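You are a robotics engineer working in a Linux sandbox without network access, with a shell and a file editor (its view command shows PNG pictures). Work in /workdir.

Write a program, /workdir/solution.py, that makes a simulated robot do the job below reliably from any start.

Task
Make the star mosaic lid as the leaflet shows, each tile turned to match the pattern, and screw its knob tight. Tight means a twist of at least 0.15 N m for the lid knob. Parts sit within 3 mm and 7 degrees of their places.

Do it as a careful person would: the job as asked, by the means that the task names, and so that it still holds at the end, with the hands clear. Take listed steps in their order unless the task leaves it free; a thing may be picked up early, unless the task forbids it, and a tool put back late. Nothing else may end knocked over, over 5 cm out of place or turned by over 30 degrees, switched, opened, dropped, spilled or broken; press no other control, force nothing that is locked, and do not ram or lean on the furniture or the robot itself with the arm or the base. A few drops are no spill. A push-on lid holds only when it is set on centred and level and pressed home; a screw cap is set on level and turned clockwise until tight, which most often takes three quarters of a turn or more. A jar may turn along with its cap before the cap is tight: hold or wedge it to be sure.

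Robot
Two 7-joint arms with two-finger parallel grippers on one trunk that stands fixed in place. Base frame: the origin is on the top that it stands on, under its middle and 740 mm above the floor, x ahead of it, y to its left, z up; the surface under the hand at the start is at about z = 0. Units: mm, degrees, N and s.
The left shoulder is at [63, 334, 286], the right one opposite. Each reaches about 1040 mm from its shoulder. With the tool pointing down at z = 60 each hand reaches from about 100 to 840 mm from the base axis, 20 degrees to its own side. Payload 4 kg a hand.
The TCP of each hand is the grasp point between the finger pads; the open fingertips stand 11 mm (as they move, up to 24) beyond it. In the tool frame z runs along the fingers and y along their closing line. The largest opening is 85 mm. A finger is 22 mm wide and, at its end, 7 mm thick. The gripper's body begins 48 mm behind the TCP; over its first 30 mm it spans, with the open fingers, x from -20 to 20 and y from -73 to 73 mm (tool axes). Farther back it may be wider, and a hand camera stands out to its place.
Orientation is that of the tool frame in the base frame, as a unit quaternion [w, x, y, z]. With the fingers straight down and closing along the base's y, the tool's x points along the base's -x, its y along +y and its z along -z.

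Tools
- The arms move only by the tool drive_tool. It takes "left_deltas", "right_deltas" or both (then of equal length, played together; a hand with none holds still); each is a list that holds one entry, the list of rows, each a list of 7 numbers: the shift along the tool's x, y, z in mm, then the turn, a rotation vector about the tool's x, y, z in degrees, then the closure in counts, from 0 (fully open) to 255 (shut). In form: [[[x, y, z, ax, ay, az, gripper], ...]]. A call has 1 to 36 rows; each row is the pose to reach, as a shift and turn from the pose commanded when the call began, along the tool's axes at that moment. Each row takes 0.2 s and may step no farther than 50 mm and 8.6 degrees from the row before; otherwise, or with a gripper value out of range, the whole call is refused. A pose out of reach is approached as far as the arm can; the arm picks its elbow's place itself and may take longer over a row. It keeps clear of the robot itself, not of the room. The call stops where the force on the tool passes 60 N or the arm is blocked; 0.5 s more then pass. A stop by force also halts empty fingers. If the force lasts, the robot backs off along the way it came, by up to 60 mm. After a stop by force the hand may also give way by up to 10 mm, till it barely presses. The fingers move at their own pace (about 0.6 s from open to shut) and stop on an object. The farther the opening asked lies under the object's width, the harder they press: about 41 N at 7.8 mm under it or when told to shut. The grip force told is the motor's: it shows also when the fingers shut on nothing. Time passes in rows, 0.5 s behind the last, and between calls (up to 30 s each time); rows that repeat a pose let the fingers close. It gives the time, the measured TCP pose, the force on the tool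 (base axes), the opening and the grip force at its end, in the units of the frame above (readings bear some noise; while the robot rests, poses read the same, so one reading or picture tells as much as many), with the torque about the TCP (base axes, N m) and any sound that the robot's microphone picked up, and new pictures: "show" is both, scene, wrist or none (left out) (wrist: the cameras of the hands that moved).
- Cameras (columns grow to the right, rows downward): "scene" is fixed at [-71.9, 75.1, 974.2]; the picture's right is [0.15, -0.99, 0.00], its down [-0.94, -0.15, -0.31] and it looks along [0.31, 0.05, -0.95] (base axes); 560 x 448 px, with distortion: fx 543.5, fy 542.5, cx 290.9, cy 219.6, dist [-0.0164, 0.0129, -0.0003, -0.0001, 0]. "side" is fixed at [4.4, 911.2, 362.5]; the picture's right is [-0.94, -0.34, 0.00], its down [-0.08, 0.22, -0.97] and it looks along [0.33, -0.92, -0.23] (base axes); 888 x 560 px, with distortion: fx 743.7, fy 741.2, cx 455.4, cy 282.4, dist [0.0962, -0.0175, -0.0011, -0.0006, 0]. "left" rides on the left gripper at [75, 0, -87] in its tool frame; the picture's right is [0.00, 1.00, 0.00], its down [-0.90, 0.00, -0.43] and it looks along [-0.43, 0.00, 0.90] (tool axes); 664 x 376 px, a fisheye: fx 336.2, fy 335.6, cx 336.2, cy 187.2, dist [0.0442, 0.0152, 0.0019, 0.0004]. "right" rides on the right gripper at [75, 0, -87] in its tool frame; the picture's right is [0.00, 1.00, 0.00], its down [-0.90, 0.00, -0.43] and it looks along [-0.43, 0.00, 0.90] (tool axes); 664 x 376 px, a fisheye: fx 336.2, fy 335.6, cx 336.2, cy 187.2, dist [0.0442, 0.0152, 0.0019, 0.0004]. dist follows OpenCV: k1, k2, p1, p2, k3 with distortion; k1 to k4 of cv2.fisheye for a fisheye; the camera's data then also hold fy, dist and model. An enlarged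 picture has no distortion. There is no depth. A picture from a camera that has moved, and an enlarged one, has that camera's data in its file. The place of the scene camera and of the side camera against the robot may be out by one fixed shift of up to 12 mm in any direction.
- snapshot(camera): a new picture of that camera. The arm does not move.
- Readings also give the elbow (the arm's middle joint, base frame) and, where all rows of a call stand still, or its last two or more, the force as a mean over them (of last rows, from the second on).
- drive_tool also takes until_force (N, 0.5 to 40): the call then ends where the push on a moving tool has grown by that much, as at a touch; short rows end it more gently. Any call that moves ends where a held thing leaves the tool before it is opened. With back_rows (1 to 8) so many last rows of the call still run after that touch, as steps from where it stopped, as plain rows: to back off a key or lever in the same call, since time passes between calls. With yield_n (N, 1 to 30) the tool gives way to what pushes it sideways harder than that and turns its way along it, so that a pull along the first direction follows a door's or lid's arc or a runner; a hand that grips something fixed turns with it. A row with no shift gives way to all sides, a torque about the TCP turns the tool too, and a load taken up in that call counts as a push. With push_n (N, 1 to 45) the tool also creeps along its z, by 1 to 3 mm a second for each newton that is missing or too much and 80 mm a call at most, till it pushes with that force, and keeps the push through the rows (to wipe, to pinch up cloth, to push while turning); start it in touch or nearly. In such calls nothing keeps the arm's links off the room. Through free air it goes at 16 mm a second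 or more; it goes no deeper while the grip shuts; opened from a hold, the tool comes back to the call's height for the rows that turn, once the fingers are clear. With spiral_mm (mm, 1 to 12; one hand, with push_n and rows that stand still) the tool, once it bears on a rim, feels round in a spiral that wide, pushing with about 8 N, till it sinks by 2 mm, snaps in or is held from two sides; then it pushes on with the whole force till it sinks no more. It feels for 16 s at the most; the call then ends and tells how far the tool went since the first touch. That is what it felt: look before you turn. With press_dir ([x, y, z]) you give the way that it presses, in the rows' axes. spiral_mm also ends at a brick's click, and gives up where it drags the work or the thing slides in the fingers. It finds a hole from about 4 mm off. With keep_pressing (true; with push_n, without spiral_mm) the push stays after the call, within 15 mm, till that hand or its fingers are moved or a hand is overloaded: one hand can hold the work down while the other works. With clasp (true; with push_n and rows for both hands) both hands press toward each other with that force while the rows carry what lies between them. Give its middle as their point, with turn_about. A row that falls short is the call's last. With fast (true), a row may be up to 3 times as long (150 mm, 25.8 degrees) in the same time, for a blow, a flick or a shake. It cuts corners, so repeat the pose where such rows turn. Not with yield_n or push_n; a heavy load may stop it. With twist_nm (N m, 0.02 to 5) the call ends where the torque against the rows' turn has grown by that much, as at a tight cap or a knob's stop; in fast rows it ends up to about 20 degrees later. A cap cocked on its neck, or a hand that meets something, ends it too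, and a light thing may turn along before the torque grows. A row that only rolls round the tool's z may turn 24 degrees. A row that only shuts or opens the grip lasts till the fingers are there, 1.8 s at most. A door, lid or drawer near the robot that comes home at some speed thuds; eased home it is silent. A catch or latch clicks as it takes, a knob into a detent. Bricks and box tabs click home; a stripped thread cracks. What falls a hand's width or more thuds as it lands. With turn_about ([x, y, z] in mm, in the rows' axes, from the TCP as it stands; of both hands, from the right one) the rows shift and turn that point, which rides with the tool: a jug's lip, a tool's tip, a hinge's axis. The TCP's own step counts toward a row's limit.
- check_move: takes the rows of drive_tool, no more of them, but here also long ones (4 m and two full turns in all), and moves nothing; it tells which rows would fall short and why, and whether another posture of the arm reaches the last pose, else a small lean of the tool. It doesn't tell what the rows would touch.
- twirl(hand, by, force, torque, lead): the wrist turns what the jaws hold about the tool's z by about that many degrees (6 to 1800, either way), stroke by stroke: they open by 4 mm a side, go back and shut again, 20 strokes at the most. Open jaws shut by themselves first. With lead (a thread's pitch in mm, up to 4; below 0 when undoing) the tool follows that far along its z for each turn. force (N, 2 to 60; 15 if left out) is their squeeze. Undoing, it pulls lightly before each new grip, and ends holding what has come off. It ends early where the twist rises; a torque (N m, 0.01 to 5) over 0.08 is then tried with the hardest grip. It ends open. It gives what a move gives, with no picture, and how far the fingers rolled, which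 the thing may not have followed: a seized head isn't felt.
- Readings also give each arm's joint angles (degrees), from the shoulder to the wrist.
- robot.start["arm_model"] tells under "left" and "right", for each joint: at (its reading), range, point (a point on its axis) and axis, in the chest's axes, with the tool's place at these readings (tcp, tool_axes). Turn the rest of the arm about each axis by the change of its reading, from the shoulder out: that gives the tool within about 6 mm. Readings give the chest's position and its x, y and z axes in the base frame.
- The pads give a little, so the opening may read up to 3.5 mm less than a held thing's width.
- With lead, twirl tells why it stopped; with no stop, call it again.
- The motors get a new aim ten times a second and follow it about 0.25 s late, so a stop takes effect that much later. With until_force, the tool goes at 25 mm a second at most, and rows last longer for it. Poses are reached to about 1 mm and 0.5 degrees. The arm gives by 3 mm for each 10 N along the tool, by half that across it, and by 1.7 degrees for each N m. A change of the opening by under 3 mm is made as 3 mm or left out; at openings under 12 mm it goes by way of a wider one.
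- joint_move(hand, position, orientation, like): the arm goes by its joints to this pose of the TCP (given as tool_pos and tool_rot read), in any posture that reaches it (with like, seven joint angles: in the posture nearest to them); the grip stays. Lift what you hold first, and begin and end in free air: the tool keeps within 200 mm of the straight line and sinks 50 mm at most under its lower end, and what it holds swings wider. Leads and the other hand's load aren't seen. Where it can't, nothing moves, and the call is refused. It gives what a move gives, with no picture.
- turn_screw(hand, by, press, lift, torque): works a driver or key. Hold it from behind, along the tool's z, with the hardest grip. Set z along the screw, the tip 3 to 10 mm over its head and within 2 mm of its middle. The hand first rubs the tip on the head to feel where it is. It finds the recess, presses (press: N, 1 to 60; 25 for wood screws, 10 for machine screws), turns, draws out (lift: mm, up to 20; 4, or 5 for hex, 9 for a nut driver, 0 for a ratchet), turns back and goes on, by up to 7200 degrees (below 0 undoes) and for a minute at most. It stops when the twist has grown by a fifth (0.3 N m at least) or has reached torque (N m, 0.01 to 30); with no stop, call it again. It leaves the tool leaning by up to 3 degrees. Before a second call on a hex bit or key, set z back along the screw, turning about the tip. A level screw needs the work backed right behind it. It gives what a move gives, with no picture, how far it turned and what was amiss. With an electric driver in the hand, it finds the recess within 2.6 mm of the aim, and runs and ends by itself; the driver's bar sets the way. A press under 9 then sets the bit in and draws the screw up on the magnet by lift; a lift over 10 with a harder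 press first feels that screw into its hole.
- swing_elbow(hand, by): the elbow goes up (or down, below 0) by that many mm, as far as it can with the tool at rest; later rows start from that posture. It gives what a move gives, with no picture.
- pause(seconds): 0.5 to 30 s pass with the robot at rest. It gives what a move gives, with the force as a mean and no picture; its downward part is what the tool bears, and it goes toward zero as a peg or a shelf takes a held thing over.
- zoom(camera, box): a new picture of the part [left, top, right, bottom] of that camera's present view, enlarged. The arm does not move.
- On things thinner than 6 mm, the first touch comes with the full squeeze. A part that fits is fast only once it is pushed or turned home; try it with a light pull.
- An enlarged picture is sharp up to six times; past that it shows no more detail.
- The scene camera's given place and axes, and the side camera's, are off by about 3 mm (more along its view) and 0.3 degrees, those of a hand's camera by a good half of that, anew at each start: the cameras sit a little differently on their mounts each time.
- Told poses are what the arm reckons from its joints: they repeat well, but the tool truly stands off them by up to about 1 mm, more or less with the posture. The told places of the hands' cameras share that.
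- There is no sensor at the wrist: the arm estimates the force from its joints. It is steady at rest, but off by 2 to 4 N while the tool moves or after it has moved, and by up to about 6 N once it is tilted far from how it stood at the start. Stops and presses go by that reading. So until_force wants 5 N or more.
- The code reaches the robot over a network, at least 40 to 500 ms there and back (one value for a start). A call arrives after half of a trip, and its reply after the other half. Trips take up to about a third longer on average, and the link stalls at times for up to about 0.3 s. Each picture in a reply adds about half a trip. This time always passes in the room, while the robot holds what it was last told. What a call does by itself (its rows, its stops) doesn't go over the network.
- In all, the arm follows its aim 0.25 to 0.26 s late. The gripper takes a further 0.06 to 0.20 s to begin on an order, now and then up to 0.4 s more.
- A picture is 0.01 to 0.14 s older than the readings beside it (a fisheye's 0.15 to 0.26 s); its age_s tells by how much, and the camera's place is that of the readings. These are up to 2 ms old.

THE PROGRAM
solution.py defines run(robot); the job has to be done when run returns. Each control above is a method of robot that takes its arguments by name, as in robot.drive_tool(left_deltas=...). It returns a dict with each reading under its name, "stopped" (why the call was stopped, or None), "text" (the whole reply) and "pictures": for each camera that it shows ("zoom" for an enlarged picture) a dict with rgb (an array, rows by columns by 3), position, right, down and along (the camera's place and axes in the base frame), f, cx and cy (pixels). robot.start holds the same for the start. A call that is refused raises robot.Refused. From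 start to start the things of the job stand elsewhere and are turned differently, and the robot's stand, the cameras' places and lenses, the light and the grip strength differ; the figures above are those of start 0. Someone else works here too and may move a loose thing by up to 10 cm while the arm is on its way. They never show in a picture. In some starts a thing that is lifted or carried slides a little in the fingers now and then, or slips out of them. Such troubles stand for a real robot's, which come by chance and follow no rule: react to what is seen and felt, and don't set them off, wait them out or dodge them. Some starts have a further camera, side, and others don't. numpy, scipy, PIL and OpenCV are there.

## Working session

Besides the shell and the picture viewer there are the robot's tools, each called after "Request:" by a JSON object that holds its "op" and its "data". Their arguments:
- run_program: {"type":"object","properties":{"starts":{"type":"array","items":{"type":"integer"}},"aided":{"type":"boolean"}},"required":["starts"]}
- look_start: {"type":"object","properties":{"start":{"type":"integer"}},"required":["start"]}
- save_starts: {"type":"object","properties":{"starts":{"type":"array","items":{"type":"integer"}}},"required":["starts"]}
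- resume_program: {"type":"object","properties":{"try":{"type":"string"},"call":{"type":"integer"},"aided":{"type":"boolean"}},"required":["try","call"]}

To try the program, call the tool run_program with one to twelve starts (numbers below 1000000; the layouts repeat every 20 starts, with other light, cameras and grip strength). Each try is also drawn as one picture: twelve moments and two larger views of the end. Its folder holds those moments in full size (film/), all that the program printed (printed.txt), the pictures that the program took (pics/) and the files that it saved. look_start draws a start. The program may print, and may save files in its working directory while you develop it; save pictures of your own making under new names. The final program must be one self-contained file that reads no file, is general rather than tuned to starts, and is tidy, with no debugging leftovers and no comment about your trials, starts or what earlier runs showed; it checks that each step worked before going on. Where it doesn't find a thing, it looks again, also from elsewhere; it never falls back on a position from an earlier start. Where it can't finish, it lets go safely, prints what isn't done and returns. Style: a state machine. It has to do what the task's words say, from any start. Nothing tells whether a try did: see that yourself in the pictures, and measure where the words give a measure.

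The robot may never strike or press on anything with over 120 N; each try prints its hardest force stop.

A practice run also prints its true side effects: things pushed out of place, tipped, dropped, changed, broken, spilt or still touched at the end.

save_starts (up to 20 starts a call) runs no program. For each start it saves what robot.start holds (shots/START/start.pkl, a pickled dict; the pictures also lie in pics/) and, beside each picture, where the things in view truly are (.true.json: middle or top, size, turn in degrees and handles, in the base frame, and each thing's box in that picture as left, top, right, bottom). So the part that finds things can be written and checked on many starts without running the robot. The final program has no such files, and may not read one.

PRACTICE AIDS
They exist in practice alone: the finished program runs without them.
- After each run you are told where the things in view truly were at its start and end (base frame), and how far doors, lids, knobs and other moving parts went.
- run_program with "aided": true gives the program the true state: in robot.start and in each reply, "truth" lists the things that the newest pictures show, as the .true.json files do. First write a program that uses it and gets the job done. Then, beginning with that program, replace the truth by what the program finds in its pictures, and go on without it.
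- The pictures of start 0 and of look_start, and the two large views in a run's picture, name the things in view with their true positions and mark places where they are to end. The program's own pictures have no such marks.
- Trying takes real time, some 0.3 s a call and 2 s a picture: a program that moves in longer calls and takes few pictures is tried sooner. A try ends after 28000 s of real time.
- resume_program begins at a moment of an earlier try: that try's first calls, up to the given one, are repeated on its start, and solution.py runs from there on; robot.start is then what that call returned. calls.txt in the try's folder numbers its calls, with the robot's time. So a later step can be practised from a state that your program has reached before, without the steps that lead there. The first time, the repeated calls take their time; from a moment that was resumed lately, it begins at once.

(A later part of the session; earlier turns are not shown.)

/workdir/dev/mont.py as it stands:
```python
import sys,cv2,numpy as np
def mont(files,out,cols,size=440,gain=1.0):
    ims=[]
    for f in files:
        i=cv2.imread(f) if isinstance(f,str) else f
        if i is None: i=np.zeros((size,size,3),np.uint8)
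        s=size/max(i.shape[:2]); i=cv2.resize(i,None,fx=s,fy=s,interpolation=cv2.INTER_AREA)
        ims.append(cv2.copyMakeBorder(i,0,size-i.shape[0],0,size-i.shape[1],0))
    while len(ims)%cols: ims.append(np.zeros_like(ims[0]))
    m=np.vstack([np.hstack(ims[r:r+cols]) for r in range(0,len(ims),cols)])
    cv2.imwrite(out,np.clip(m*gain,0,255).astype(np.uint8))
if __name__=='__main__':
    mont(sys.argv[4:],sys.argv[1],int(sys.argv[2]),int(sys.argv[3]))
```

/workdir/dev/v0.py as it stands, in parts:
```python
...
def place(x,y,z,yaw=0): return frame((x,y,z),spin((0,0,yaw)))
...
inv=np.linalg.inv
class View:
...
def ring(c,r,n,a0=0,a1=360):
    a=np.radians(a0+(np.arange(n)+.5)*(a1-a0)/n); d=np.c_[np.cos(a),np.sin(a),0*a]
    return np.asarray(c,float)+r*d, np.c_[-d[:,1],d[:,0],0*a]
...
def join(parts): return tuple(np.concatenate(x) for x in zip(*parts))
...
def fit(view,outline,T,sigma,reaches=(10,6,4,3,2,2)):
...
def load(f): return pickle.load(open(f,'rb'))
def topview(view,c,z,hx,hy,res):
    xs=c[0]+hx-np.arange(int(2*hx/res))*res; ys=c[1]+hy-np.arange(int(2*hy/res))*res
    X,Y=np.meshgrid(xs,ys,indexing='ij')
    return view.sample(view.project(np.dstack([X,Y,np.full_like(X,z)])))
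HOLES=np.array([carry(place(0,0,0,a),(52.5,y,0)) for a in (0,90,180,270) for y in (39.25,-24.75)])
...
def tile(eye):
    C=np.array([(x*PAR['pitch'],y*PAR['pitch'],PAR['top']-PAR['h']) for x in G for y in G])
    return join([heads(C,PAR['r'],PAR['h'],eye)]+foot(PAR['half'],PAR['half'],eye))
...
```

Request:
{"op": "run_program", "data": {"starts": [3]}}

```text
start 3: the program ran to its end; ended at 364 s after 277 calls; force stops 0; side effects: none; picture: runs/005_start3/film.png
truly, at the start (base frame, mm): frame bar middle [217.0, 230.0, 44.0], turned -90.0 degrees; frame bar middle [275.0, 230.0, 44.0], turned -90.0 degrees; frame bar middle [333.0, 230.0, 44.0], turned -90.0 degrees; frame bar middle [391.0, 230.0, 44.0], turned -90.0 degrees; centre tile middle [282.0, -168.0, 34.0], turned -90.0 degrees; point tile middle [212.0, -100.0, 34.0], turned 0.0 degrees; point tile middle [212.0, -236.0, 34.0], turned -90.0 degrees; point tile middle [282.0, -236.0, 34.0], turned -180.0 degrees; point tile middle [352.0, -168.0, 34.0], turned -90.0 degrees; corner tile middle [212.0, -168.0, 34.0], turned 90.0 degrees; corner tile middle [282.0, -100.0, 34.0], turned 0.0 degrees; corner tile middle [352.0, -100.0, 34.0], turned -90.0 degrees; corner tile middle [352.0, -236.0, 34.0], turned 0.0 degrees; wooden collar middle [407.0, 60.0, 32.0], turned -90.0 degrees; lid knob middle [407.0, -10.0, 36.0], turned -90.0 degrees; mosaic lid leaflet middle [592.0, 4.0, 133.0], turned -90.0 degrees
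truly, at the end (base frame, mm): frame bar middle [217.0, 230.0, 44.0], turned -90.0 degrees; frame bar middle [275.0, 230.0, 44.0], turned -90.0 degrees; frame bar middle [333.0, 230.0, 44.0], turned -90.0 degrees; frame bar middle [391.0, 230.0, 44.0], turned -90.0 degrees; centre tile middle [282.0, -168.0, 34.0], turned -90.0 degrees; point tile middle [212.0, -100.0, 34.0], turned 0.0 degrees; point tile middle [212.0, -236.0, 34.0], turned -90.0 degrees; point tile middle [282.0, -236.0, 34.0], turned -180.0 degrees; point tile middle [352.0, -168.0, 34.0], turned -90.0 degrees; corner tile middle [212.0, -168.0, 34.0], turned 90.0 degrees; corner tile middle [282.0, -100.0, 34.0], turned 0.0 degrees; corner tile middle [352.0, -100.0, 34.0], turned -90.0 degrees; corner tile middle [352.0, -236.0, 34.0], turned 0.0 degrees; wooden collar middle [407.0, 60.0, 32.0], turned -90.0 degrees; lid knob middle [407.0, -10.0, 36.0], turned -90.0 degrees; lid blank middle [272.0, 25.0, 50.0], turned -90.0 degrees
```

```bash
cd /workdir; python3 - <<'E'
import pickle,numpy as np,glob
np.set_printoptions(precision=1,suppress=True,linewidth=200)
log=pickle.load(open(sorted(glob.glob('runs/005*'))[0]+'/log.pkl','rb'))
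for m,e in log:
    print(m,' '.join('%.1f,%.1f'%(a[0],a[1]) for a in e),'| z',np.abs(e[:,2]).max().round(1),'rot',e[-1,3:], e[:,3:].std(0).max().round(2))
E
```

```text
direct -0.1,0.2 0.1,0.3 0.1,0.3 0.3,-0.7 -0.0,0.4 -0.0,0.3 | z 0.3 rot [0.1 0.  0.1] 0.0
direct 0.3,0.0 0.3,0.0 0.3,0.1 0.3,0.1 -0.8,-0.2 0.3,-0.2 | z 0.1 rot [0.1 0.  0.1] 0.0
direct 0.2,0.1 0.3,0.1 0.3,0.1 -0.7,0.1 0.5,-0.0 0.4,0.1 | z 0.9 rot [0.1 0.  0.1] 0.0
direct 0.3,0.3 0.2,0.4 0.3,0.1 0.3,0.4 0.3,-0.8 -0.9,0.2 | z 1.0 rot [-0.1  0.2 -0. ] 0.08
direct 0.4,-0.1 0.6,-0.2 -0.2,-0.1 -0.2,-0.2 0.4,0.5 0.5,0.5 | z 0.7 rot [ 0.  -0.1 -0.2] 0.0
direct 0.3,-0.2 0.5,-0.1 0.5,-0.1 0.2,-0.1 0.1,-0.1 0.1,-0.1 | z 0.8 rot [-0.2  0.1 -0.2] 0.0
detour 0.4,0.4 0.5,0.5 0.1,-1.1 0.4,0.3 -0.6,0.3 0.4,-0.3 | z 0.7 rot [ 0.1 -0.2 -0.2] 0.05
detour 0.9,-0.8 1.1,-0.6 -0.2,0.6 0.2,-0.0 -0.0,-0.1 -0.1,-0.0 | z 0.7 rot [-0.2  0.1 -0. ] 0.08
detour 0.6,-0.9 0.6,-0.7 0.5,0.6 0.1,0.1 -0.4,-0.4 0.3,0.4 | z 1.0 rot [-0.2  0.1 -0. ] 0.08
detour 1.0,-0.6 1.0,-0.6 -0.1,0.5 -0.3,0.1 0.4,-0.6 -0.2,0.0 | z 0.9 rot [ 0.  -0.2  0.1] 0.05
detour 0.3,-0.7 0.5,-0.6 0.5,0.3 0.2,0.5 -0.5,-0.9 -0.1,0.2 | z 0.6 rot [ 0.  -0.1  0.1] 0.04
detour 0.4,0.0 0.4,0.0 0.6,0.0 0.2,0.0 -0.3,0.1 -0.4,0.0 | z 0.5 rot [-0.2 -0.  -0. ] 0.08
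detour_slow 1.0,-0.5 1.2,-0.5 -0.1,1.0 -0.1,-1.1 -0.1,0.2 -0.4,0.6 | z 1.0 rot [ 0.1 -0.1 -0.2] 0.0
detour_slow 0.9,0.2 1.0,0.3 0.2,-0.6 0.6,0.3 -0.3,0.3 -0.2,0.3 | z 1.1 rot [-0.   0.2 -0.2] 0.03
detour_slow 0.3,-0.7 0.4,-0.7 0.5,0.6 0.4,0.8 0.1,-0.1 -1.2,-0.0 | z 1.0 rot [-0.   0.2 -0.2] 0.03
detour_slow 0.9,-0.1 1.0,-0.1 -0.5,0.3 -0.2,-0.5 0.8,0.8 0.3,-0.3 | z 1.1 rot [-0.   0.2 -0.2] 0.03
detour_slow 0.9,0.0 0.9,0.0 -0.3,-0.2 0.9,0.1 -0.6,0.0 -0.6,0.0 | z 0.6 rot [-0.   0.2 -0.2] 0.0
detour_slow 0.5,-0.1 0.6,-0.1 0.0,0.3 0.4,-0.0 0.2,-0.0 -0.2,0.1 | z 0.9 rot [ 0.  -0.1 -0.1] 0.04
dither 0.9,-0.1 0.9,-0.1 -0.4,-0.2 0.8,0.4 -0.5,-0.2 0.4,0.1 | z 1.2 rot [0.2 0.  0.2] 0.0
dither 0.7,-0.4 0.8,-0.3 -0.0,-0.0 -0.2,-0.4 0.1,0.5 -0.0,-0.0 | z 0.6 rot [ 0.2  0.2 -0.2] 0.0
dither 0.4,-0.8 0.5,-0.6 0.6,0.2 -0.6,0.5 0.3,-0.6 -0.1,-0.0 | z 1.4 rot [ 0.2  0.2 -0.2] 0.0
dither 0.6,-0.2 0.5,-0.3 0.2,-0.1 0.0,0.9 -0.5,-1.1 0.4,-0.0 | z 1.1 rot [ 0.   0.  -0.2] 0.0
dither 0.3,-0.4 0.4,-0.4 0.1,0.5 -0.1,-0.4 0.6,-0.1 -0.9,0.2 | z 0.9 rot [ 0.   0.  -0.2] 0.0
dither -0.1,-0.4 -0.1,-0.5 0.5,0.3 0.1,-0.1 0.1,0.2 -0.4,-0.4 | z 1.0 rot [ 0.   0.  -0.2] 0.0
up -0.3,-0.5 -0.2,-0.5 0.0,0.1 0.3,0.5 0.1,-0.3 0.1,0.4 | z 1.1 rot [ 0.   0.  -0.2] 0.0
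up 0.0,0.1 0.2,-0.0 -0.2,-0.1 0.5,0.1 -0.2,0.1 -0.3,-0.0 | z 1.2 rot [ 0.   0.  -0.2] 0.0
up 0.3,-0.5 0.3,-0.4 0.3,0.0 -0.6,0.1 0.7,-0.2 -0.5,0.1 | z 0.8 rot [-0.2 -0.2 -0.2] 0.0
up 0.2,-0.2 0.4,-0.2 0.4,0.2 -0.7,-0.2 0.3,-0.5 0.3,0.7 | z 1.0 rot [-0.1  0.1 -0.3] 0.0
up 0.5,0.1 0.6,0.1 -0.6,-0.1 0.3,-0.1 0.2,-0.2 0.2,-0.2 | z 1.2 rot [ 0.1 -0.1 -0.1] 0.04
up 0.2,-0.7 0.4,-0.8 -0.0,0.2 -0.1,0.1 0.1,0.4 -0.0,-0.3 | z 1.3 rot [ 0.1 -0.1 -0.1] 0.04
descend0.5 0.4,-0.7 0.4,-0.7 0.1,-0.7 0.1,-0.7 0.2,-0.7 0.2,-0.7 0.2,-0.5 0.3,-0.5 0.2,-0.7 0.3,-0.7 | z 1.4 rot [ 0.1 -0.1 -0.1] 0.05
descend0.5 0.5,-0.7 0.5,-0.7 0.5,-0.7 0.5,-0.7 0.3,-0.8 0.4,-0.7 0.4,-0.7 0.5,-0.7 0.4,-0.6 0.5,-0.6 | z 1.6 rot [ 0.1 -0.1 -0.1] 0.0
descend2 -0.1,-0.4 0.3,-0.5 0.1,-0.3 0.2,-0.2 -0.0,-0.3 0.3,-0.3 0.3,-0.1 0.6,0.3 0.2,0.1 0.3,0.1 | z 1.8 rot [ 0.1 -0.1 -0.1] 0.06
descend2 0.2,-0.6 0.2,-0.8 0.3,-0.8 0.1,-0.8 -0.1,-1.0 0.2,-1.0 0.6,-0.8 0.5,-0.6 0.6,-0.1 0.9,-0.2 | z 1.6 rot [ 0.1 -0.1 -0.1] 0.05
descend6 0.3,-0.2 0.4,-0.8 0.4,-0.1 0.3,-0.1 0.6,-0.8 0.4,-0.5 0.1,-0.6 -0.3,-0.9 -0.1,-0.2 0.6,-0.3 | z 1.8 rot [ 0.1 -0.1  0. ] 0.06
descend6 0.7,-0.4 0.5,-0.4 0.5,-0.6 0.9,-0.2 -0.2,-0.3 0.2,-0.4 0.3,-0.4 0.5,-0.2 0.4,-1.1 0.2,-0.6 | z 1.8 rot [ 0.1 -0.  -0. ] 0.06
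```

```bash
cd /workdir; head -1 runs/003_start3/printed.txt | cut -c100-500; python3 - <<'E'
import sys; sys.path.insert(0,'dev')
from v0 import *
np.set_printoptions(precision=2,suppress=True,linewidth=160)
cal=load('dev/cal.pkl'); out=[]
for s in (3,13,15,17):
    B,E=cal[s]
    for k in (0,3,5,11):
        v=View(load(f'runs/004_start{s}/cal{k}.pkl')['pic'],E)
        T,info=fit(v,blank,B,[5,5,3,1,1,2])
        r=[]
        for h in HOLES:
            H,i=fit(v,lambda e:ring((0,0,0),3.35,40),T@place(*h),[1,1,1e-3,1e-3,1e-3,1e-3],(3,2,2))
            r.append([*((inv(T)@H)[:2,3]-h[:2]),np.median(i['res'])*170/v.f])
        out.append(r)
print(HOLES.T[:2]); print(np.median(out,0).T)
v=View(load('runs/004_start15/cal0.pkl')['pic'],cal[15][1]); T,_=fit(v,blank,cal[15][0],[5,5,3,1,1,2])
for r in (1.8,2.0,2.2,2.4):
  for z in (33,):
    H,i=fit(v,lambda e:ring((0,0,0),r,40),T@place(0,0,z),[1,1,1e-3,1e-3,1e-3,1e-3],(3,2,2)); print(r,z,(inv(T)@H)[:3,3],np.median(i['res'])*140/v.f,i['good'])
d=load('runs/003_start3/s_blank.pkl')['pic']['rgb']
a=cv2.resize(d[160:230,415:495,::-1],None,fx=6,fy=6,interpolation=cv2.INTER_CUBIC)
t=topview(v,T[:2,3]+[-45,45],39,35,40,1/6.)[:420,:480].astype(np.uint8)[:,:,::-1]
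t2=topview(v,T[:2,3],72,7,8,1/30.)[:420,:480].astype(np.uint8)[:,:,::-1]
cv2.imwrite('pics/m.png',np.hstack([a,t,t2]))
E
```

```text
topped in row 15 (right hand): the force on the tool changed by as much as was asked; the commanded pose now lies on the row's line, as far along as the tool got")
[[ 52.5   52.5  -39.25  24.75 -52.5  -52.5   39.25 -24.75]
 [ 39.25 -24.75  52.5   52.5  -39.25  24.75 -52.5  -52.5 ]]
[[ 0.03  0.1   0.15  0.13  0.01 -0.06 -0.14 -0.11]
 [-0.13 -0.13  0.03  0.06  0.15  0.12 -0.01 -0.08]
 [ 0.14  0.15  0.18  0.15  0.17  0.16  0.17  0.15]]
1.8 33 [ 0.04 -0.01 33.  ] -0.11059490721554958 0.9792129751682275
2.0 33 [-0.01  0.   33.  ] 0.034415364601201856 0.9341037996223911
2.2 33 [-0.31 -0.21 33.  ] 0.013450236429064847 0.7984239563680893
2.4 33 [-0.23 -0.42 33.  ] 0.06658394265893414 0.8657604313057667
```

View /workdir/pics/m.png

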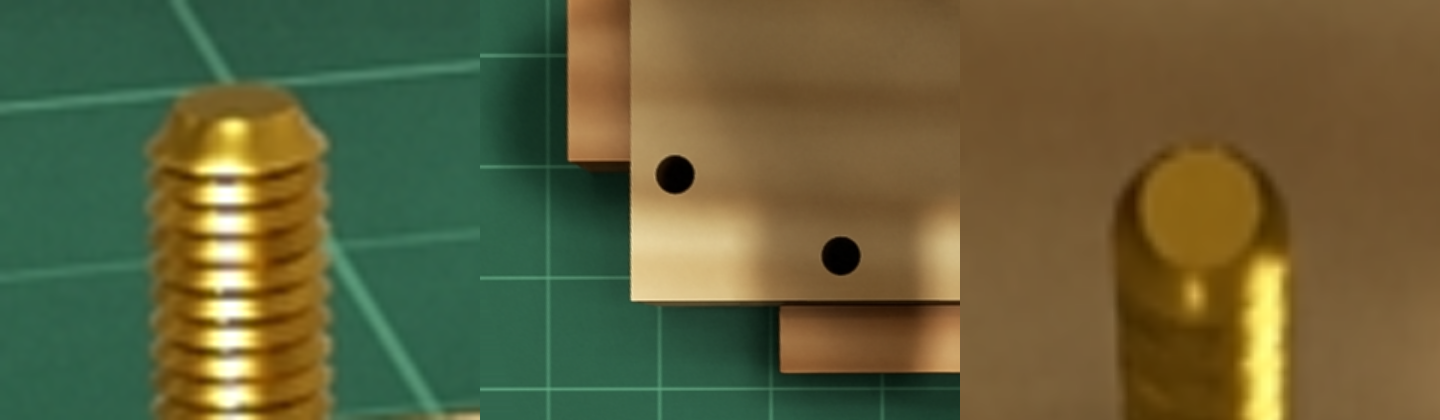

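```bash
cd /workdir; cat > src/a_geometry.py <<'E'
"""Builds the star mosaic lid in the leaflet's order and screws its knob tight.

Poses are 4 x 4 matrices, lengths mm, angles degrees. The lid's frame has its
origin at the foot of the stud, x away from the robot, y to the left and z up.
A part's frame has its origin in the middle of its underside.
"""
from dataclasses import dataclass

import cv2
import numpy as np
from numpy.linalg import inv, norm
from scipy.optimize import least_squares
from scipy.spatial.transform import Rotation


# ---------------------------------------------------------------- geometry

def frame(position=(0, 0, 0), axes=None):
    pose = np.eye(4)
    pose[:3, 3] = position
    if axes is not None:
        pose[:3, :3] = axes
    return pose


def twist(v):
    """The pose of a shift v[:3] and a rotation vector v[3:]."""
    return frame(v[:3], Rotation.from_rotvec(v[3:], degrees=True).as_matrix())


def untwist(pose):
    return np.r_[pose[:3, 3], Rotation.from_matrix(pose[:3, :3]).as_rotvec(degrees=True)]


def level(x, y, z, yaw=0.0):
    return twist((x, y, z, 0, 0, yaw))


def upright(x, y, z, yaw=0.0):
    """A tool pose with the fingers down; at yaw 0 the camera is on the robot's side."""
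    return level(x, y, z, yaw) @ np.diag([-1.0, 1.0, -1.0, 1.0])


def shifted(pose, by):
    return frame(by) @ pose


def carry(pose, points):
    return np.asarray(points, float) @ pose[:3, :3].T + pose[:3, 3]


def yaw_of(pose):
    return np.degrees(np.arctan2(-pose[0, 1], pose[1, 1]))


def tilt_of(pose):
    return np.degrees(np.arccos(np.clip(pose[2, 2], -1, 1)))


def wrap(angle, period=360.0):
    return (angle + period / 2) % period - period / 2


def circle(centre, radius, count, first=0.0, last=360.0):
    """Points on a level arc, and the tangents there."""
    a = np.radians(first + (np.arange(count) + 0.5) * (last - first) / count)
    out = np.c_[np.cos(a), np.sin(a), np.zeros(count)]
    return np.asarray(centre, float) + radius * out, np.cross((0, 0, 1), out)


def segment(start, end, step):
    """Points on a straight edge, and the tangents there."""
    start, along = np.asarray(start, float), np.subtract(end, start)
    count = int(norm(along) / step)
    share = (np.arange(count)[:, None] + 0.5) / count
    return start + share * along, np.tile(along / norm(along), (count, 1))


def sides(hx, hy, z):
    corners = [(hx, -hy, z), (hx, hy, z), (-hx, hy, z), (-hx, -hy, z)]
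    return list(zip(corners, corners[1:] + corners[:1]))


def rectangle(hx, hy, z, step):
    return join(segment(a, b, step) for a, b in sides(hx, hy, z))


def join(curves):
    return tuple(np.concatenate(column) for column in zip(*curves))


@dataclass
class Box:
    pose: np.ndarray
    low: tuple
    high: tuple

    def corners(self):
        grid = np.meshgrid(*zip(self.low, self.high))
        return carry(self.pose, np.stack(grid, -1).reshape(-1, 3))

    def hides(self, eye, points):
        """Which of the points lie behind the box, seen from the eye."""
        start = carry(inv(self.pose), eye)
        ray = carry(inv(self.pose), points) - start + 1e-9
        a, b = (self.low - start) / ray, (self.high - start) / ray
        enter, leave = np.minimum(a, b).max(1), np.maximum(a, b).min(1)
        return (enter < leave) & (enter < 1)

    def distance(self, points):
        local = carry(inv(self.pose), points)
        return norm(np.maximum(0, np.maximum(self.low - local, local - self.high)), axis=-1)


E
cat > src/b_parts.py <<'E'
# ---------------------------------------------------------------- the kit

MAT, GREEN, RED, YELLOW, BLUE, WOOD, GREY, PLAIN = range(8)

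BLANK_THICKNESS = 12.0
LID_Z_GUESS = 39.0
STUD_HEIGHT = 33.0
PEG_LENGTH = 7.0
TILE_PITCH = 30.3
BAR_OUT, BAR_ALONG, PEG_OUT = 52.6, 7.12, 32.0
HOLES = np.array([carry(level(0, 0, 0, yaw), (BAR_OUT, BAR_ALONG + side * PEG_OUT, 0))
                  for yaw in (0, 90, 180, 270) for side in (1, -1)])


def head_outlines(centres, radius, half_height, eye):
    """The upper outlines of egg-shaped match heads, seen from the eye."""
    size = np.array([radius, radius, half_height])
    sight = (eye - centres) / size
    across = np.cross(sight, (1e-4, 0, 1))
    up = np.cross(across, sight)
    across, up = (v[:, None] / norm(v, axis=1)[:, None, None] for v in (across, up))
    a = np.radians(np.arange(18, 180, 36))[:, None]
    points = centres[:, None] + size * (across * np.cos(a) + up * np.sin(a))
    tangents = size * (up * np.cos(a) - across * np.sin(a))
    tangents /= norm(tangents, axis=2, keepdims=True)
    return points.reshape(-1, 3), tangents.reshape(-1, 3)


def foot_outlines(hx, hy, eye):
    """The lower edges of those faces of a block that look at the eye."""
    facing = (eye[0] - hx, eye[1] - hy, -eye[0] - hx, -eye[1] - hy)
    return [segment(a, b, 1.0) for (a, b), lead in zip(sides(hx, hy, 0), facing) if lead > 12]


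def patch(points, colour, weight):
    """Rows of x, y, z, colour and weight: where a thing shows which colour."""
    count = len(points)
    return np.c_[points, np.broadcast_to(colour, count), np.full(count, weight / count)]


class Kind:
    """A kind of part: its size, its outline from a point of view, and its colours."""
    name = ""
    half = (0.0, 0.0)
    height = 0.0
    symmetry = 360          # the turn after which it looks the same; 0 if round
    grips = (0, 90, 180, 270)   # the tool's yaws, against the part's, that hold it
    hangs = 0.0             # how far pegs stand out below its underside
    rest = 0.0              # its underside's height over the mat as it is laid out

    @property
    def width(self):
        return 2 * self.half[1]

    def box(self, pose, margin=0.0):
        hx, hy = self.half
        return Box(pose, (-hx - margin, -hy - margin, 0.3),
                   (hx + margin, hy + margin, self.height + margin))


class Tile(Kind):
    half, height = (15.0, 15.0), 14.0

    def __init__(self, name, symmetry, colour_at):
        self.name, self.symmetry = name, symmetry
        cells = [(i, j) for i in range(-4, 5) for j in range(-4, 5) if colour_at(i, j) is not None]
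        self.heads = np.array([(i * 30 / 9, j * 30 / 9, 11.9) for i, j in cells])
        self.colours = np.r_[patch(self.heads + (0, 0, 1), [colour_at(*c) for c in cells], 0.75),
                             patch(rectangle(17.5, 17.5, 13, 3)[0], PLAIN, 0.25)]

    def outline(self, eye):
        return join([head_outlines(self.heads, 1.62, 2.0, eye)] + foot_outlines(14.95, 14.95, eye))


class Bar(Kind):
    name, half, height, symmetry = "frame bar", (52.5, 7.0), 25.0, 180
    grips, hangs, rest = (0, 180), PEG_LENGTH, 8.0

    def __init__(self):
        self.heads = np.array([((i - 16.5) * 3.088, y, 22.9) for i in range(34) for y in (-5.95, 5.95)]
                              + [(x, y, 22.9) for x in (-51.4, 51.4) for y in (-3, 0, 3)])
        self.colours = np.r_[patch(self.heads + (0, 0, 1), RED, 0.5),
                             patch(rectangle(47, 2, 24, 3)[0], WOOD, 0.3),
                             patch(rectangle(55.5, 10.5, 24, 3)[0], PLAIN, 0.2)]

    def outline(self, eye):
        return join([head_outlines(self.heads, 1.48, 2.0, eye)] + foot_outlines(52.4, 6.95, eye))


class Round(Kind):
    """A turned part; its rims are given as radius, height, and first and last
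    angle of their visible arcs, counted from the side of the eye."""
    symmetry = 0

    def __init__(self, name, radius, height, rims, colours):
        self.name, self.half, self.height = name, (radius, radius), height
        self.rims, self.colours = rims, np.concatenate(colours)

    def outline(self, eye):
        bearing = np.degrees(np.arctan2(eye[1], eye[0]))
        return join(circle((0, 0, z), r, int(r * (b - a) / 35), bearing + a, bearing + b)
                    for r, z, a, b in self.rims)


def ring(radius, z):
    return circle((0, 0, z), radius, 24)[0]


BAR = Bar()
CENTRE = Tile("centre tile", 90, lambda i, j: None if max(abs(i), abs(j)) <= 1 else BLUE)
POINT = Tile("point tile", 360, lambda i, j: RED if 2 * abs(j) <= 4 - i else GREEN)
CORNER = Tile("corner tile", 360, lambda i, j: YELLOW if i + j <= 0 else GREEN)
COLLAR = Round("collar", 9.0, 10.0,
               [(9.0, 1, -70, 70), (9.0, 9, 110, 250), (3.45, 10, 0, 360), (8.0, 10, -70, 70)],
               [patch(ring(6, 10), WOOD, 0.5), patch(ring(15, 10), MAT, 0.5)])
KNOB = Round("knob", 13.0, 18.0, [(12.97, 0.4, -65, 65), (12.97, 12.0, 0, 360)],
             [patch(np.r_[ring(5, 15), ring(10.5, 15)], RED, 0.65), patch(ring(19, 15), PLAIN, 0.35)])
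KINDS = (BAR, CENTRE, POINT, CORNER, COLLAR, KNOB)

BLANK_COLOURS = np.r_[
    patch(np.r_[rectangle(57, 57, 0, 4)[0], rectangle(30, 30, 0, 8)[0]], WOOD, 0.5),
    patch(np.concatenate([carry(level(0, 0, 0, yaw), [(x, y, 0) for x in (64, 70) for y in (-56, -50, 50, 56)]
                                + [(77, y, 0) for y in range(-30, 31, 10)])
                          for yaw in (0, 90, 180, 270)]), MAT, 0.5)]


def blank_outline(eye):
    return join([circle(hole, 3.2, 20) for hole in HOLES]
                + [rectangle(60, 60, 0, 3), circle((0, 0, STUD_HEIGHT), 1.97, 20)])


E
cat > src/c_vision.py <<'E'
# ---------------------------------------------------------------- vision

# log(red / green) and log(blue / green) of the colours MAT to GREY
CHROMA = np.array([(-0.75, -0.30), (-1.20, -0.90), (1.30, -0.25), (0.15, -1.25),
                   (-0.85, 0.90), (0.30, -0.45), (0.0, 0.0)], np.float32)


def camera_pose(picture):
    axes = np.column_stack([picture[key] for key in ("right", "down", "along")])
    return frame(picture["position"], Rotation.from_matrix(axes).as_matrix())


def chroma(rgb):
    logs = np.log(rgb + 6.0)
    return logs[..., (0, 2)] - logs[..., 1:2]


class View:
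    """A picture, the true pose of its camera, and the boxes that block its sight."""

    def __init__(self, picture, mount_error=np.eye(4), cast=(0.0, 0.0), blocks=()):
        self.picture, self.cast, self.blocks = picture, np.float32(cast), list(blocks)
        self.rgb = picture["rgb"].astype(np.float32)
        self.told = camera_pose(picture)
        self.pose = self.told @ mount_error
        self.eye = self.pose[:3, 3]
        self._shares = None

    def project(self, points):
        return project(self.picture, self.pose, points)

    def shows(self, pixels, margin=2):
        size = np.array(self.rgb.shape[1::-1])
        return ((pixels > margin) & (pixels < size - 1 - margin)).all(-1)

    def sees(self, points, blocks=()):
        seen = self.shows(self.project(points))
        for box in [*self.blocks, *blocks]:
            seen &= ~box.hides(self.eye, points)
        return seen

    def shares(self):
        """For each pixel, how far it is of each colour, MAT to PLAIN."""
        if self._shares is None:
            tint = chroma(cv2.GaussianBlur(self.rgb, (0, 0), 1.2)) - self.cast
            cost = np.stack([((tint - centre) ** 2).sum(-1) for centre in CHROMA], -1)
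            odds = np.exp((cost.min(-1, keepdims=True) - cost) / 0.12)
            odds /= odds.sum(-1, keepdims=True)
            self._shares = np.dstack([odds, odds[..., (MAT, WOOD, GREY)].sum(-1)])
        return self._shares


def project(lens, pose, points):
    local = carry(inv(pose), points)
    flat = local[..., :2] / np.maximum(local[..., 2:], 1e-3)
    r = norm(flat, axis=-1, keepdims=True) + 1e-9
    if lens.get("model") == "fisheye":
        angle = np.arctan(r)
        flat = flat * angle / r * np.polyval([*lens["dist"][::-1], 1], angle ** 2)
    elif lens.get("model") == "radial":
        flat = flat * np.polyval([lens["dist"][1], lens["dist"][0], 1], np.minimum(r, 1.2) ** 2)
    return flat * (lens["f"], lens.get("fy", lens["f"])) + (lens["cx"], lens["cy"])


def sample(image, pixels):
    """The image's values at a two-dimensional array of pixel positions."""
    return cv2.remap(image, pixels.astype(np.float32), None, cv2.INTER_LINEAR,
                     borderMode=cv2.BORDER_REPLICATE)


def find_edges(view, points, tangents, reach):
    """Seeks the nearest clear edge across each outline point: gives the points'
    pixels, their normals, the edges' offsets along these, and their clarity."""
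    pixels = view.project(points)
    along = view.project(points + 0.2 * tangents) - pixels
    along /= norm(along, axis=1, keepdims=True) + 1e-9
    normals = np.c_[along[:, 1], -along[:, 0]]
    steps = np.arange(-reach - 2, reach + 3)
    line = pixels[:, None] + steps[:, None] * normals[:, None]
    profile = sum(sample(view.rgb, line + k * along[:, None]) for k in (-1.5, 0, 1.5)) / 3
    slope = norm(profile[:, 2:] - profile[:, :-2], axis=2)
    light = norm(profile[:, 2:] + profile[:, :-2], axis=2) / 2 + 25
    peak = (slope[:, 1:-1] >= slope[:, 2:]) & (slope[:, 1:-1] > slope[:, :-2])
    merit = np.minimum(slope / light, 0.6)[:, 1:-1] * peak * np.exp(-(steps[2:-2] / reach) ** 2)
    row, best = np.arange(len(points)), merit.argmax(1)
    a, b, c = (slope[row, best + k] for k in range(3))
    offsets = steps[best + 2] + np.clip((a - c) / 2 / np.minimum(a - 2 * b + c, -1e-6), -0.5, 0.5)
    return pixels, normals, offsets, np.clip((merit[row, best] - 0.03) / 0.12, 0, 1)


def fit_outline(view, outline, guess, spread, reach=1.2, blocks=()):
    """Moves an outline onto the picture's edges, which lie within reach (mm) of
    it; spread tells how far each of the pose's six values may be off.
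    Gives the pose and the share of the visible outline that found its edge."""
    points, tangents = outline(carry(inv(guess), view.eye))
    seen = view.sees(carry(guess, points), blocks)
    if seen.sum() < 30:
        return guess, 0.0
    points, tangents = points[seen], tangents[seen]
    scale = view.picture["f"] / carry(inv(view.pose), guess[:3, 3])[2]
    stiffness = 1 / np.square(spread)
    pose = guess
    for span in np.geomspace(max(reach * scale, 3), 2, 6).round().astype(int):
        pixels, normals, offsets, clarity = find_edges(
            view, carry(pose, points), tangents @ pose[:3, :3].T, span)
        slopes = np.stack([((view.project(carry(pose @ twist(0.1 * e), points)) - pixels) * normals).sum(1)
                           for e in np.eye(6)], 1) / 0.1
        gone, step = untwist(inv(guess) @ pose), np.zeros(6)
        for _ in range(4):
            weight = clarity / (1 + ((offsets - slopes @ step) / (0.25 * span)) ** 2)
            step = np.linalg.solve(slopes.T @ (slopes * weight[:, None]) + np.diag(stiffness),
                                   slopes.T @ (weight * offsets) - stiffness * gone)
        pose = pose @ twist(step)
    return pose, float(np.mean(clarity * (abs(offsets - slopes @ step) < max(1.0, 0.09 * scale))))


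def colour_match(view, colours, poses, blocks=()):
    """How well the picture's colours fit a thing at each of the poses, 0 to 1."""
    colours = colours[view.sees(carry(poses[len(poses) // 2], colours[:, :3]), blocks)]
    if len(colours) < 8:
        return np.zeros(len(poses))
    pixels = view.project(np.stack([carry(pose, colours[:, :3]) for pose in poses]))
    pixels = np.clip(pixels.round().astype(int), 0, np.array(view.rgb.shape[1::-1]) - 1)
    found = view.shares()[pixels[..., 1], pixels[..., 0], colours[:, 3].astype(int)]
    return found @ colours[:, 4] / colours[:, 4].sum()


def search(view, colours, symmetry, z, centre, half, least, step=1.0):
    """Finds a thing that stands at the height z within half (x, y) of the centre
    by its colours. Gives (match, pose) of each find, the best first."""
    radius = int(norm(colours[:, :2], axis=1).max() / step) + 2
    xs, ys = (c + step * np.arange(-int(h / step) - radius, int(h / step) + radius + 1)
              for c, h in zip(centre, half))
    top = z + np.average(colours[:, 2], weights=colours[:, 4])
    grid = np.dstack([*np.meshgrid(xs, ys, indexing="ij"), np.full((len(xs), len(ys)), top)])
    pixels = view.project(grid)
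    seen = view.sees(grid.reshape(-1, 3)).reshape(grid.shape[:2]).astype(np.float32)
    used = np.unique(colours[:, 3].astype(int))
    maps = {c: cv2.GaussianBlur(sample(view.shares()[..., c], pixels) * seen, (0, 0), 0.7) for c in used}
    turns = np.arange(0, symmetry or 1, np.degrees(3.0 / radius))
    matches = []
    for yaw in turns:
        cells = (carry(level(0, 0, 0, yaw), colours[:, :3])[:, :2] / step).round().astype(int) + radius
        kernel = np.zeros((PLAIN + 1, 2 * radius + 1, 2 * radius + 1), np.float32)
        np.add.at(kernel, (colours[:, 3].astype(int), *cells.T), colours[:, 4])
        matches.append(sum(cv2.matchTemplate(maps[c], kernel[c], cv2.TM_CCORR) for c in used))
    best, which = np.max(matches, 0), np.argmax(matches, 0)
    peaks = (best >= least) & (best >= cv2.dilate(best, np.ones((int(24 / step) | 1,) * 2)))
    finds = [(float(best[i, j]), level(xs[i + radius], ys[j + radius], z, turns[which[i, j]]))
             for i, j in zip(*np.nonzero(peaks))]
    return sorted(finds, key=lambda find: -find[0])


def fit_part(view, kind, guesses, spread, blocks=()):
    """Fits a part from each guess. Gives the best pose, and how well its outline
    and its colours fit the picture."""
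    spread = np.array(spread, float)
    if not kind.symmetry:
        spread[5] = 0.01
    own = kind.colours[~np.isin(kind.colours[:, 3], (PLAIN, MAT))]
    fits = [fit_outline(view, kind.outline, guess, spread, blocks=blocks) for guess in guesses]
    fits = [(pose, edges, colour_match(view, own, [pose], blocks)[0]) for pose, edges in fits]
    return max(fits, key=lambda fit: fit[1] + fit[2])


def around(pose, xs=(0,), ys=(0,), zs=(0,), yaws=(0,)):
    return [pose @ level(x, y, z, yaw) for x in xs for y in ys for z in zs for yaw in yaws]


def polish(view, kind, pose):
    """Sharpens a find of search: first by its colours, then by its outline."""
    span = np.arange(-2, 2.1, 0.5)
    turns = np.arange(-3, 3.1) * 35 / kind.half[0] ** 1.15 if kind.symmetry else (0,)
    poses = around(pose, span, span, yaws=turns)
    match = colour_match(view, kind.colours, poses)
    best = np.argsort(match)[-12:]
    pose = pose @ twist(np.mean([untwist(inv(pose) @ poses[i]) for i in best], 0))
    return fit_part(view, kind, around(pose, (-1, 0, 1), (-1, 0, 1)), (2, 2, 1, 0.1, 0.1, 3))


E
cat src/a_geometry.py src/b_parts.py src/c_vision.py > dev/vis.py
cat > dev/t_col.py <<'E'
import sys,pickle,json,glob,time; sys.path.insert(0,'dev')
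from vis import *
from mont import mont
np.set_printoptions(precision=2,suppress=True,linewidth=160)
load=lambda f: pickle.load(open(f,'rb'))
cal=load('dev/cal.pkl')
pal=np.array([(60,90,30),(0,255,0),(0,0,255),(0,255,255),(255,0,0),(80,140,200),(128,128,128)],np.float32)
ims=[]
for s in (3,13,15,17):
    B,E=cal[s]
    v=View(load(f'runs/004_start{s}/cal1.pkl')['pic'],E)
    t=chroma(cv2.GaussianBlur(v.rgb,(0,0),1.2))
    def at(v,P): 
        t=chroma(cv2.GaussianBlur(v.rgb,(0,0),1.2)); return np.median(sample(t,v.project(P)[None])[0],0)
    print(s,'wood',at(v,carry(B,rectangle(40,40,0,5)[0])),'mat',at(v,carry(B,rectangle(85,85,-12,5)[0])),end=' ')
    for name,K in [('centre',CENTRE),('corner',CORNER),('point',POINT),('collar',COLLAR),('knob',KNOB)]:
        d=load(f'runs/004_start{s}/pre_{name}.pkl'); v=View(d['pic'],E); c=d['extra']['right_tool_pos']
        t0=time.time(); f=search(v,K.colours,K.symmetry,27,c[:2],(30,30),0.3); t1=time.time()
        T,e,m=polish(v,K,f[0][1])
        print('\n   ',name,[round(a[0],2) for a in f],untwist(T),round(e,2),round(m,2),'%.2f %.2f'%(t1-t0,time.time()-t1),{int(k):at(v,carry(T,K.colours[K.colours[:,3]==k,:3])) for k in set(K.colours[:,3]) if k!=PLAIN},end='')
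        ims.append((v.shares()[...,:7]@pal).astype(np.uint8))
    print()
mont(ims,'pics/m.png',5,260)
E
python3 dev/t_col.py | sed 's/array//g; s/, dtype=float32//g'
```

```text
3 wood [ 0.16 -0.43] mat [-0.7 -0.3] 
    centre [0.97] [ 282.76 -168.35   26.58   -0.01    0.06    0.39] 0.75 1.0 0.09 0.08 {4: ([-0.86,  0.93])}
    corner [0.94] [ 282.78 -100.47   26.85   -0.      0.04    0.29] 0.84 1.0 0.06 0.09 {1: ([-1.18, -0.91]), 3: ([ 0.14, -1.52])}
    point [0.94] [ 352.92 -168.7    26.49   -0.01    0.04    0.36] 0.78 0.99 0.07 0.09 {1: ([-1.17, -0.9 ]), 2: ([ 1.36, -0.43])}
    collar [0.94, 0.49, 0.46, 0.45] [407.69  59.34  26.85  -0.     0.02  -0.  ] 0.96 0.95 0.05 0.05 {0: ([-0.94, -0.37]), 5: ([ 0.41, -0.46])}
    knob [0.97, 0.34, 0.34, 0.33] [407.69 -10.62  27.68  -0.01  -0.1    0.  ] 0.99 0.98 0.06 0.05 {2: ([ 1.4 , -0.19])}
13 wood [ 0.35 -0.61] mat [-0.62 -0.46] 
    centre [0.92] [ 282.92 -168.38   26.58    0.05    0.06   90.11] 0.72 1.0 0.05 0.08 {4: ([-0.73,  0.84])}
    corner [0.93] [ 282.42 -100.13   27.43   -0.      0.06    0.03] 0.76 1.0 0.06 0.08 {1: ([-1.06, -1.08]), 3: ([ 0.27, -1.65])}
    point [0.92] [ 352.78 -168.86   26.49   -0.      0.06    0.11] 0.73 1.0 0.06 0.09 {1: ([-1.04, -1.05]), 2: ([ 1.53, -0.61])}
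    collar [0.87, 0.49, 0.43, 0.39, 0.37, 0.36] [407.26  59.24  26.71  -0.01   0.     0.  ] 0.88 0.9 0.05 0.05 {0: ([-0.64, -0.57]), 5: ([ 0.65, -0.7 ])}
    knob [0.96, 0.32, 0.32] [406.99 -10.38  27.92  -0.01  -0.09   0.  ] 0.97 1.0 0.05 0.05 {2: ([ 1.75, -0.31])}
15 wood [ 0.23 -0.44] mat [-0.69 -0.29] 
    centre [0.98] [ 282.35 -117.6    26.77    0.01    0.08    0.1 ] 0.77 1.0 0.05 0.08 {4: ([-0.76,  0.89])}
    corner [0.96] [282.41 -49.81  26.53   0.01   0.04   0.02] 0.83 0.99 0.06 0.09 {1: ([-1.1 , -0.87]), 3: ([ 0.15, -1.46])}
    point [0.95] [ 352.18 -117.32   26.76   -0.      0.06    0.11] 0.75 0.99 0.06 0.09 {1: ([-1.09, -0.86]), 2: ([ 1.35, -0.38])}
    collar [0.96, 0.49, 0.49, 0.49, 0.48] [407.19 110.32  26.98  -0.     0.01   0.  ] 0.95 0.96 0.05 0.05 {0: ([-0.85, -0.36]), 5: ([ 0.48, -0.52])}
    knob [0.98, 0.35, 0.35, 0.34] [406.86  40.68  27.83  -0.    -0.1    0.  ] 1.0 0.99 0.05 0.05 {2: ([ 1.49, -0.16])}
17 wood [ 0.24 -0.4 ] mat [-0.69 -0.23] 
    centre [0.97] [ 282.06 -167.99   26.61    0.      0.08    0.13] 0.77 1.0 0.05 0.08 {4: ([-0.78,  0.92])}
    corner [0.96] [ 281.98 -100.39   26.82    0.01    0.08    0.07] 0.81 0.98 0.06 0.09 {1: ([-1.09, -0.82]), 3: ([ 0.15, -1.4 ])}
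    point [0.95] [ 351.75 -168.44   26.73   -0.      0.07    0.15] 0.81 0.98 0.06 0.09 {1: ([-1.1 , -0.83]), 2: ([ 1.37, -0.35])}
    collar [0.96, 0.49, 0.49, 0.49, 0.49] [406.61  60.33  26.82  -0.     0.02   0.  ] 0.96 0.95 0.05 0.05 {0: ([-0.82, -0.32]), 5: ([ 0.49, -0.41])}
    knob [0.98, 0.35, 0.35] [406.47 -10.14  28.07  -0.    -0.09  -0.  ] 1.0 0.98 0.05 0.05 {2: ([ 1.51, -0.1 ])}
```

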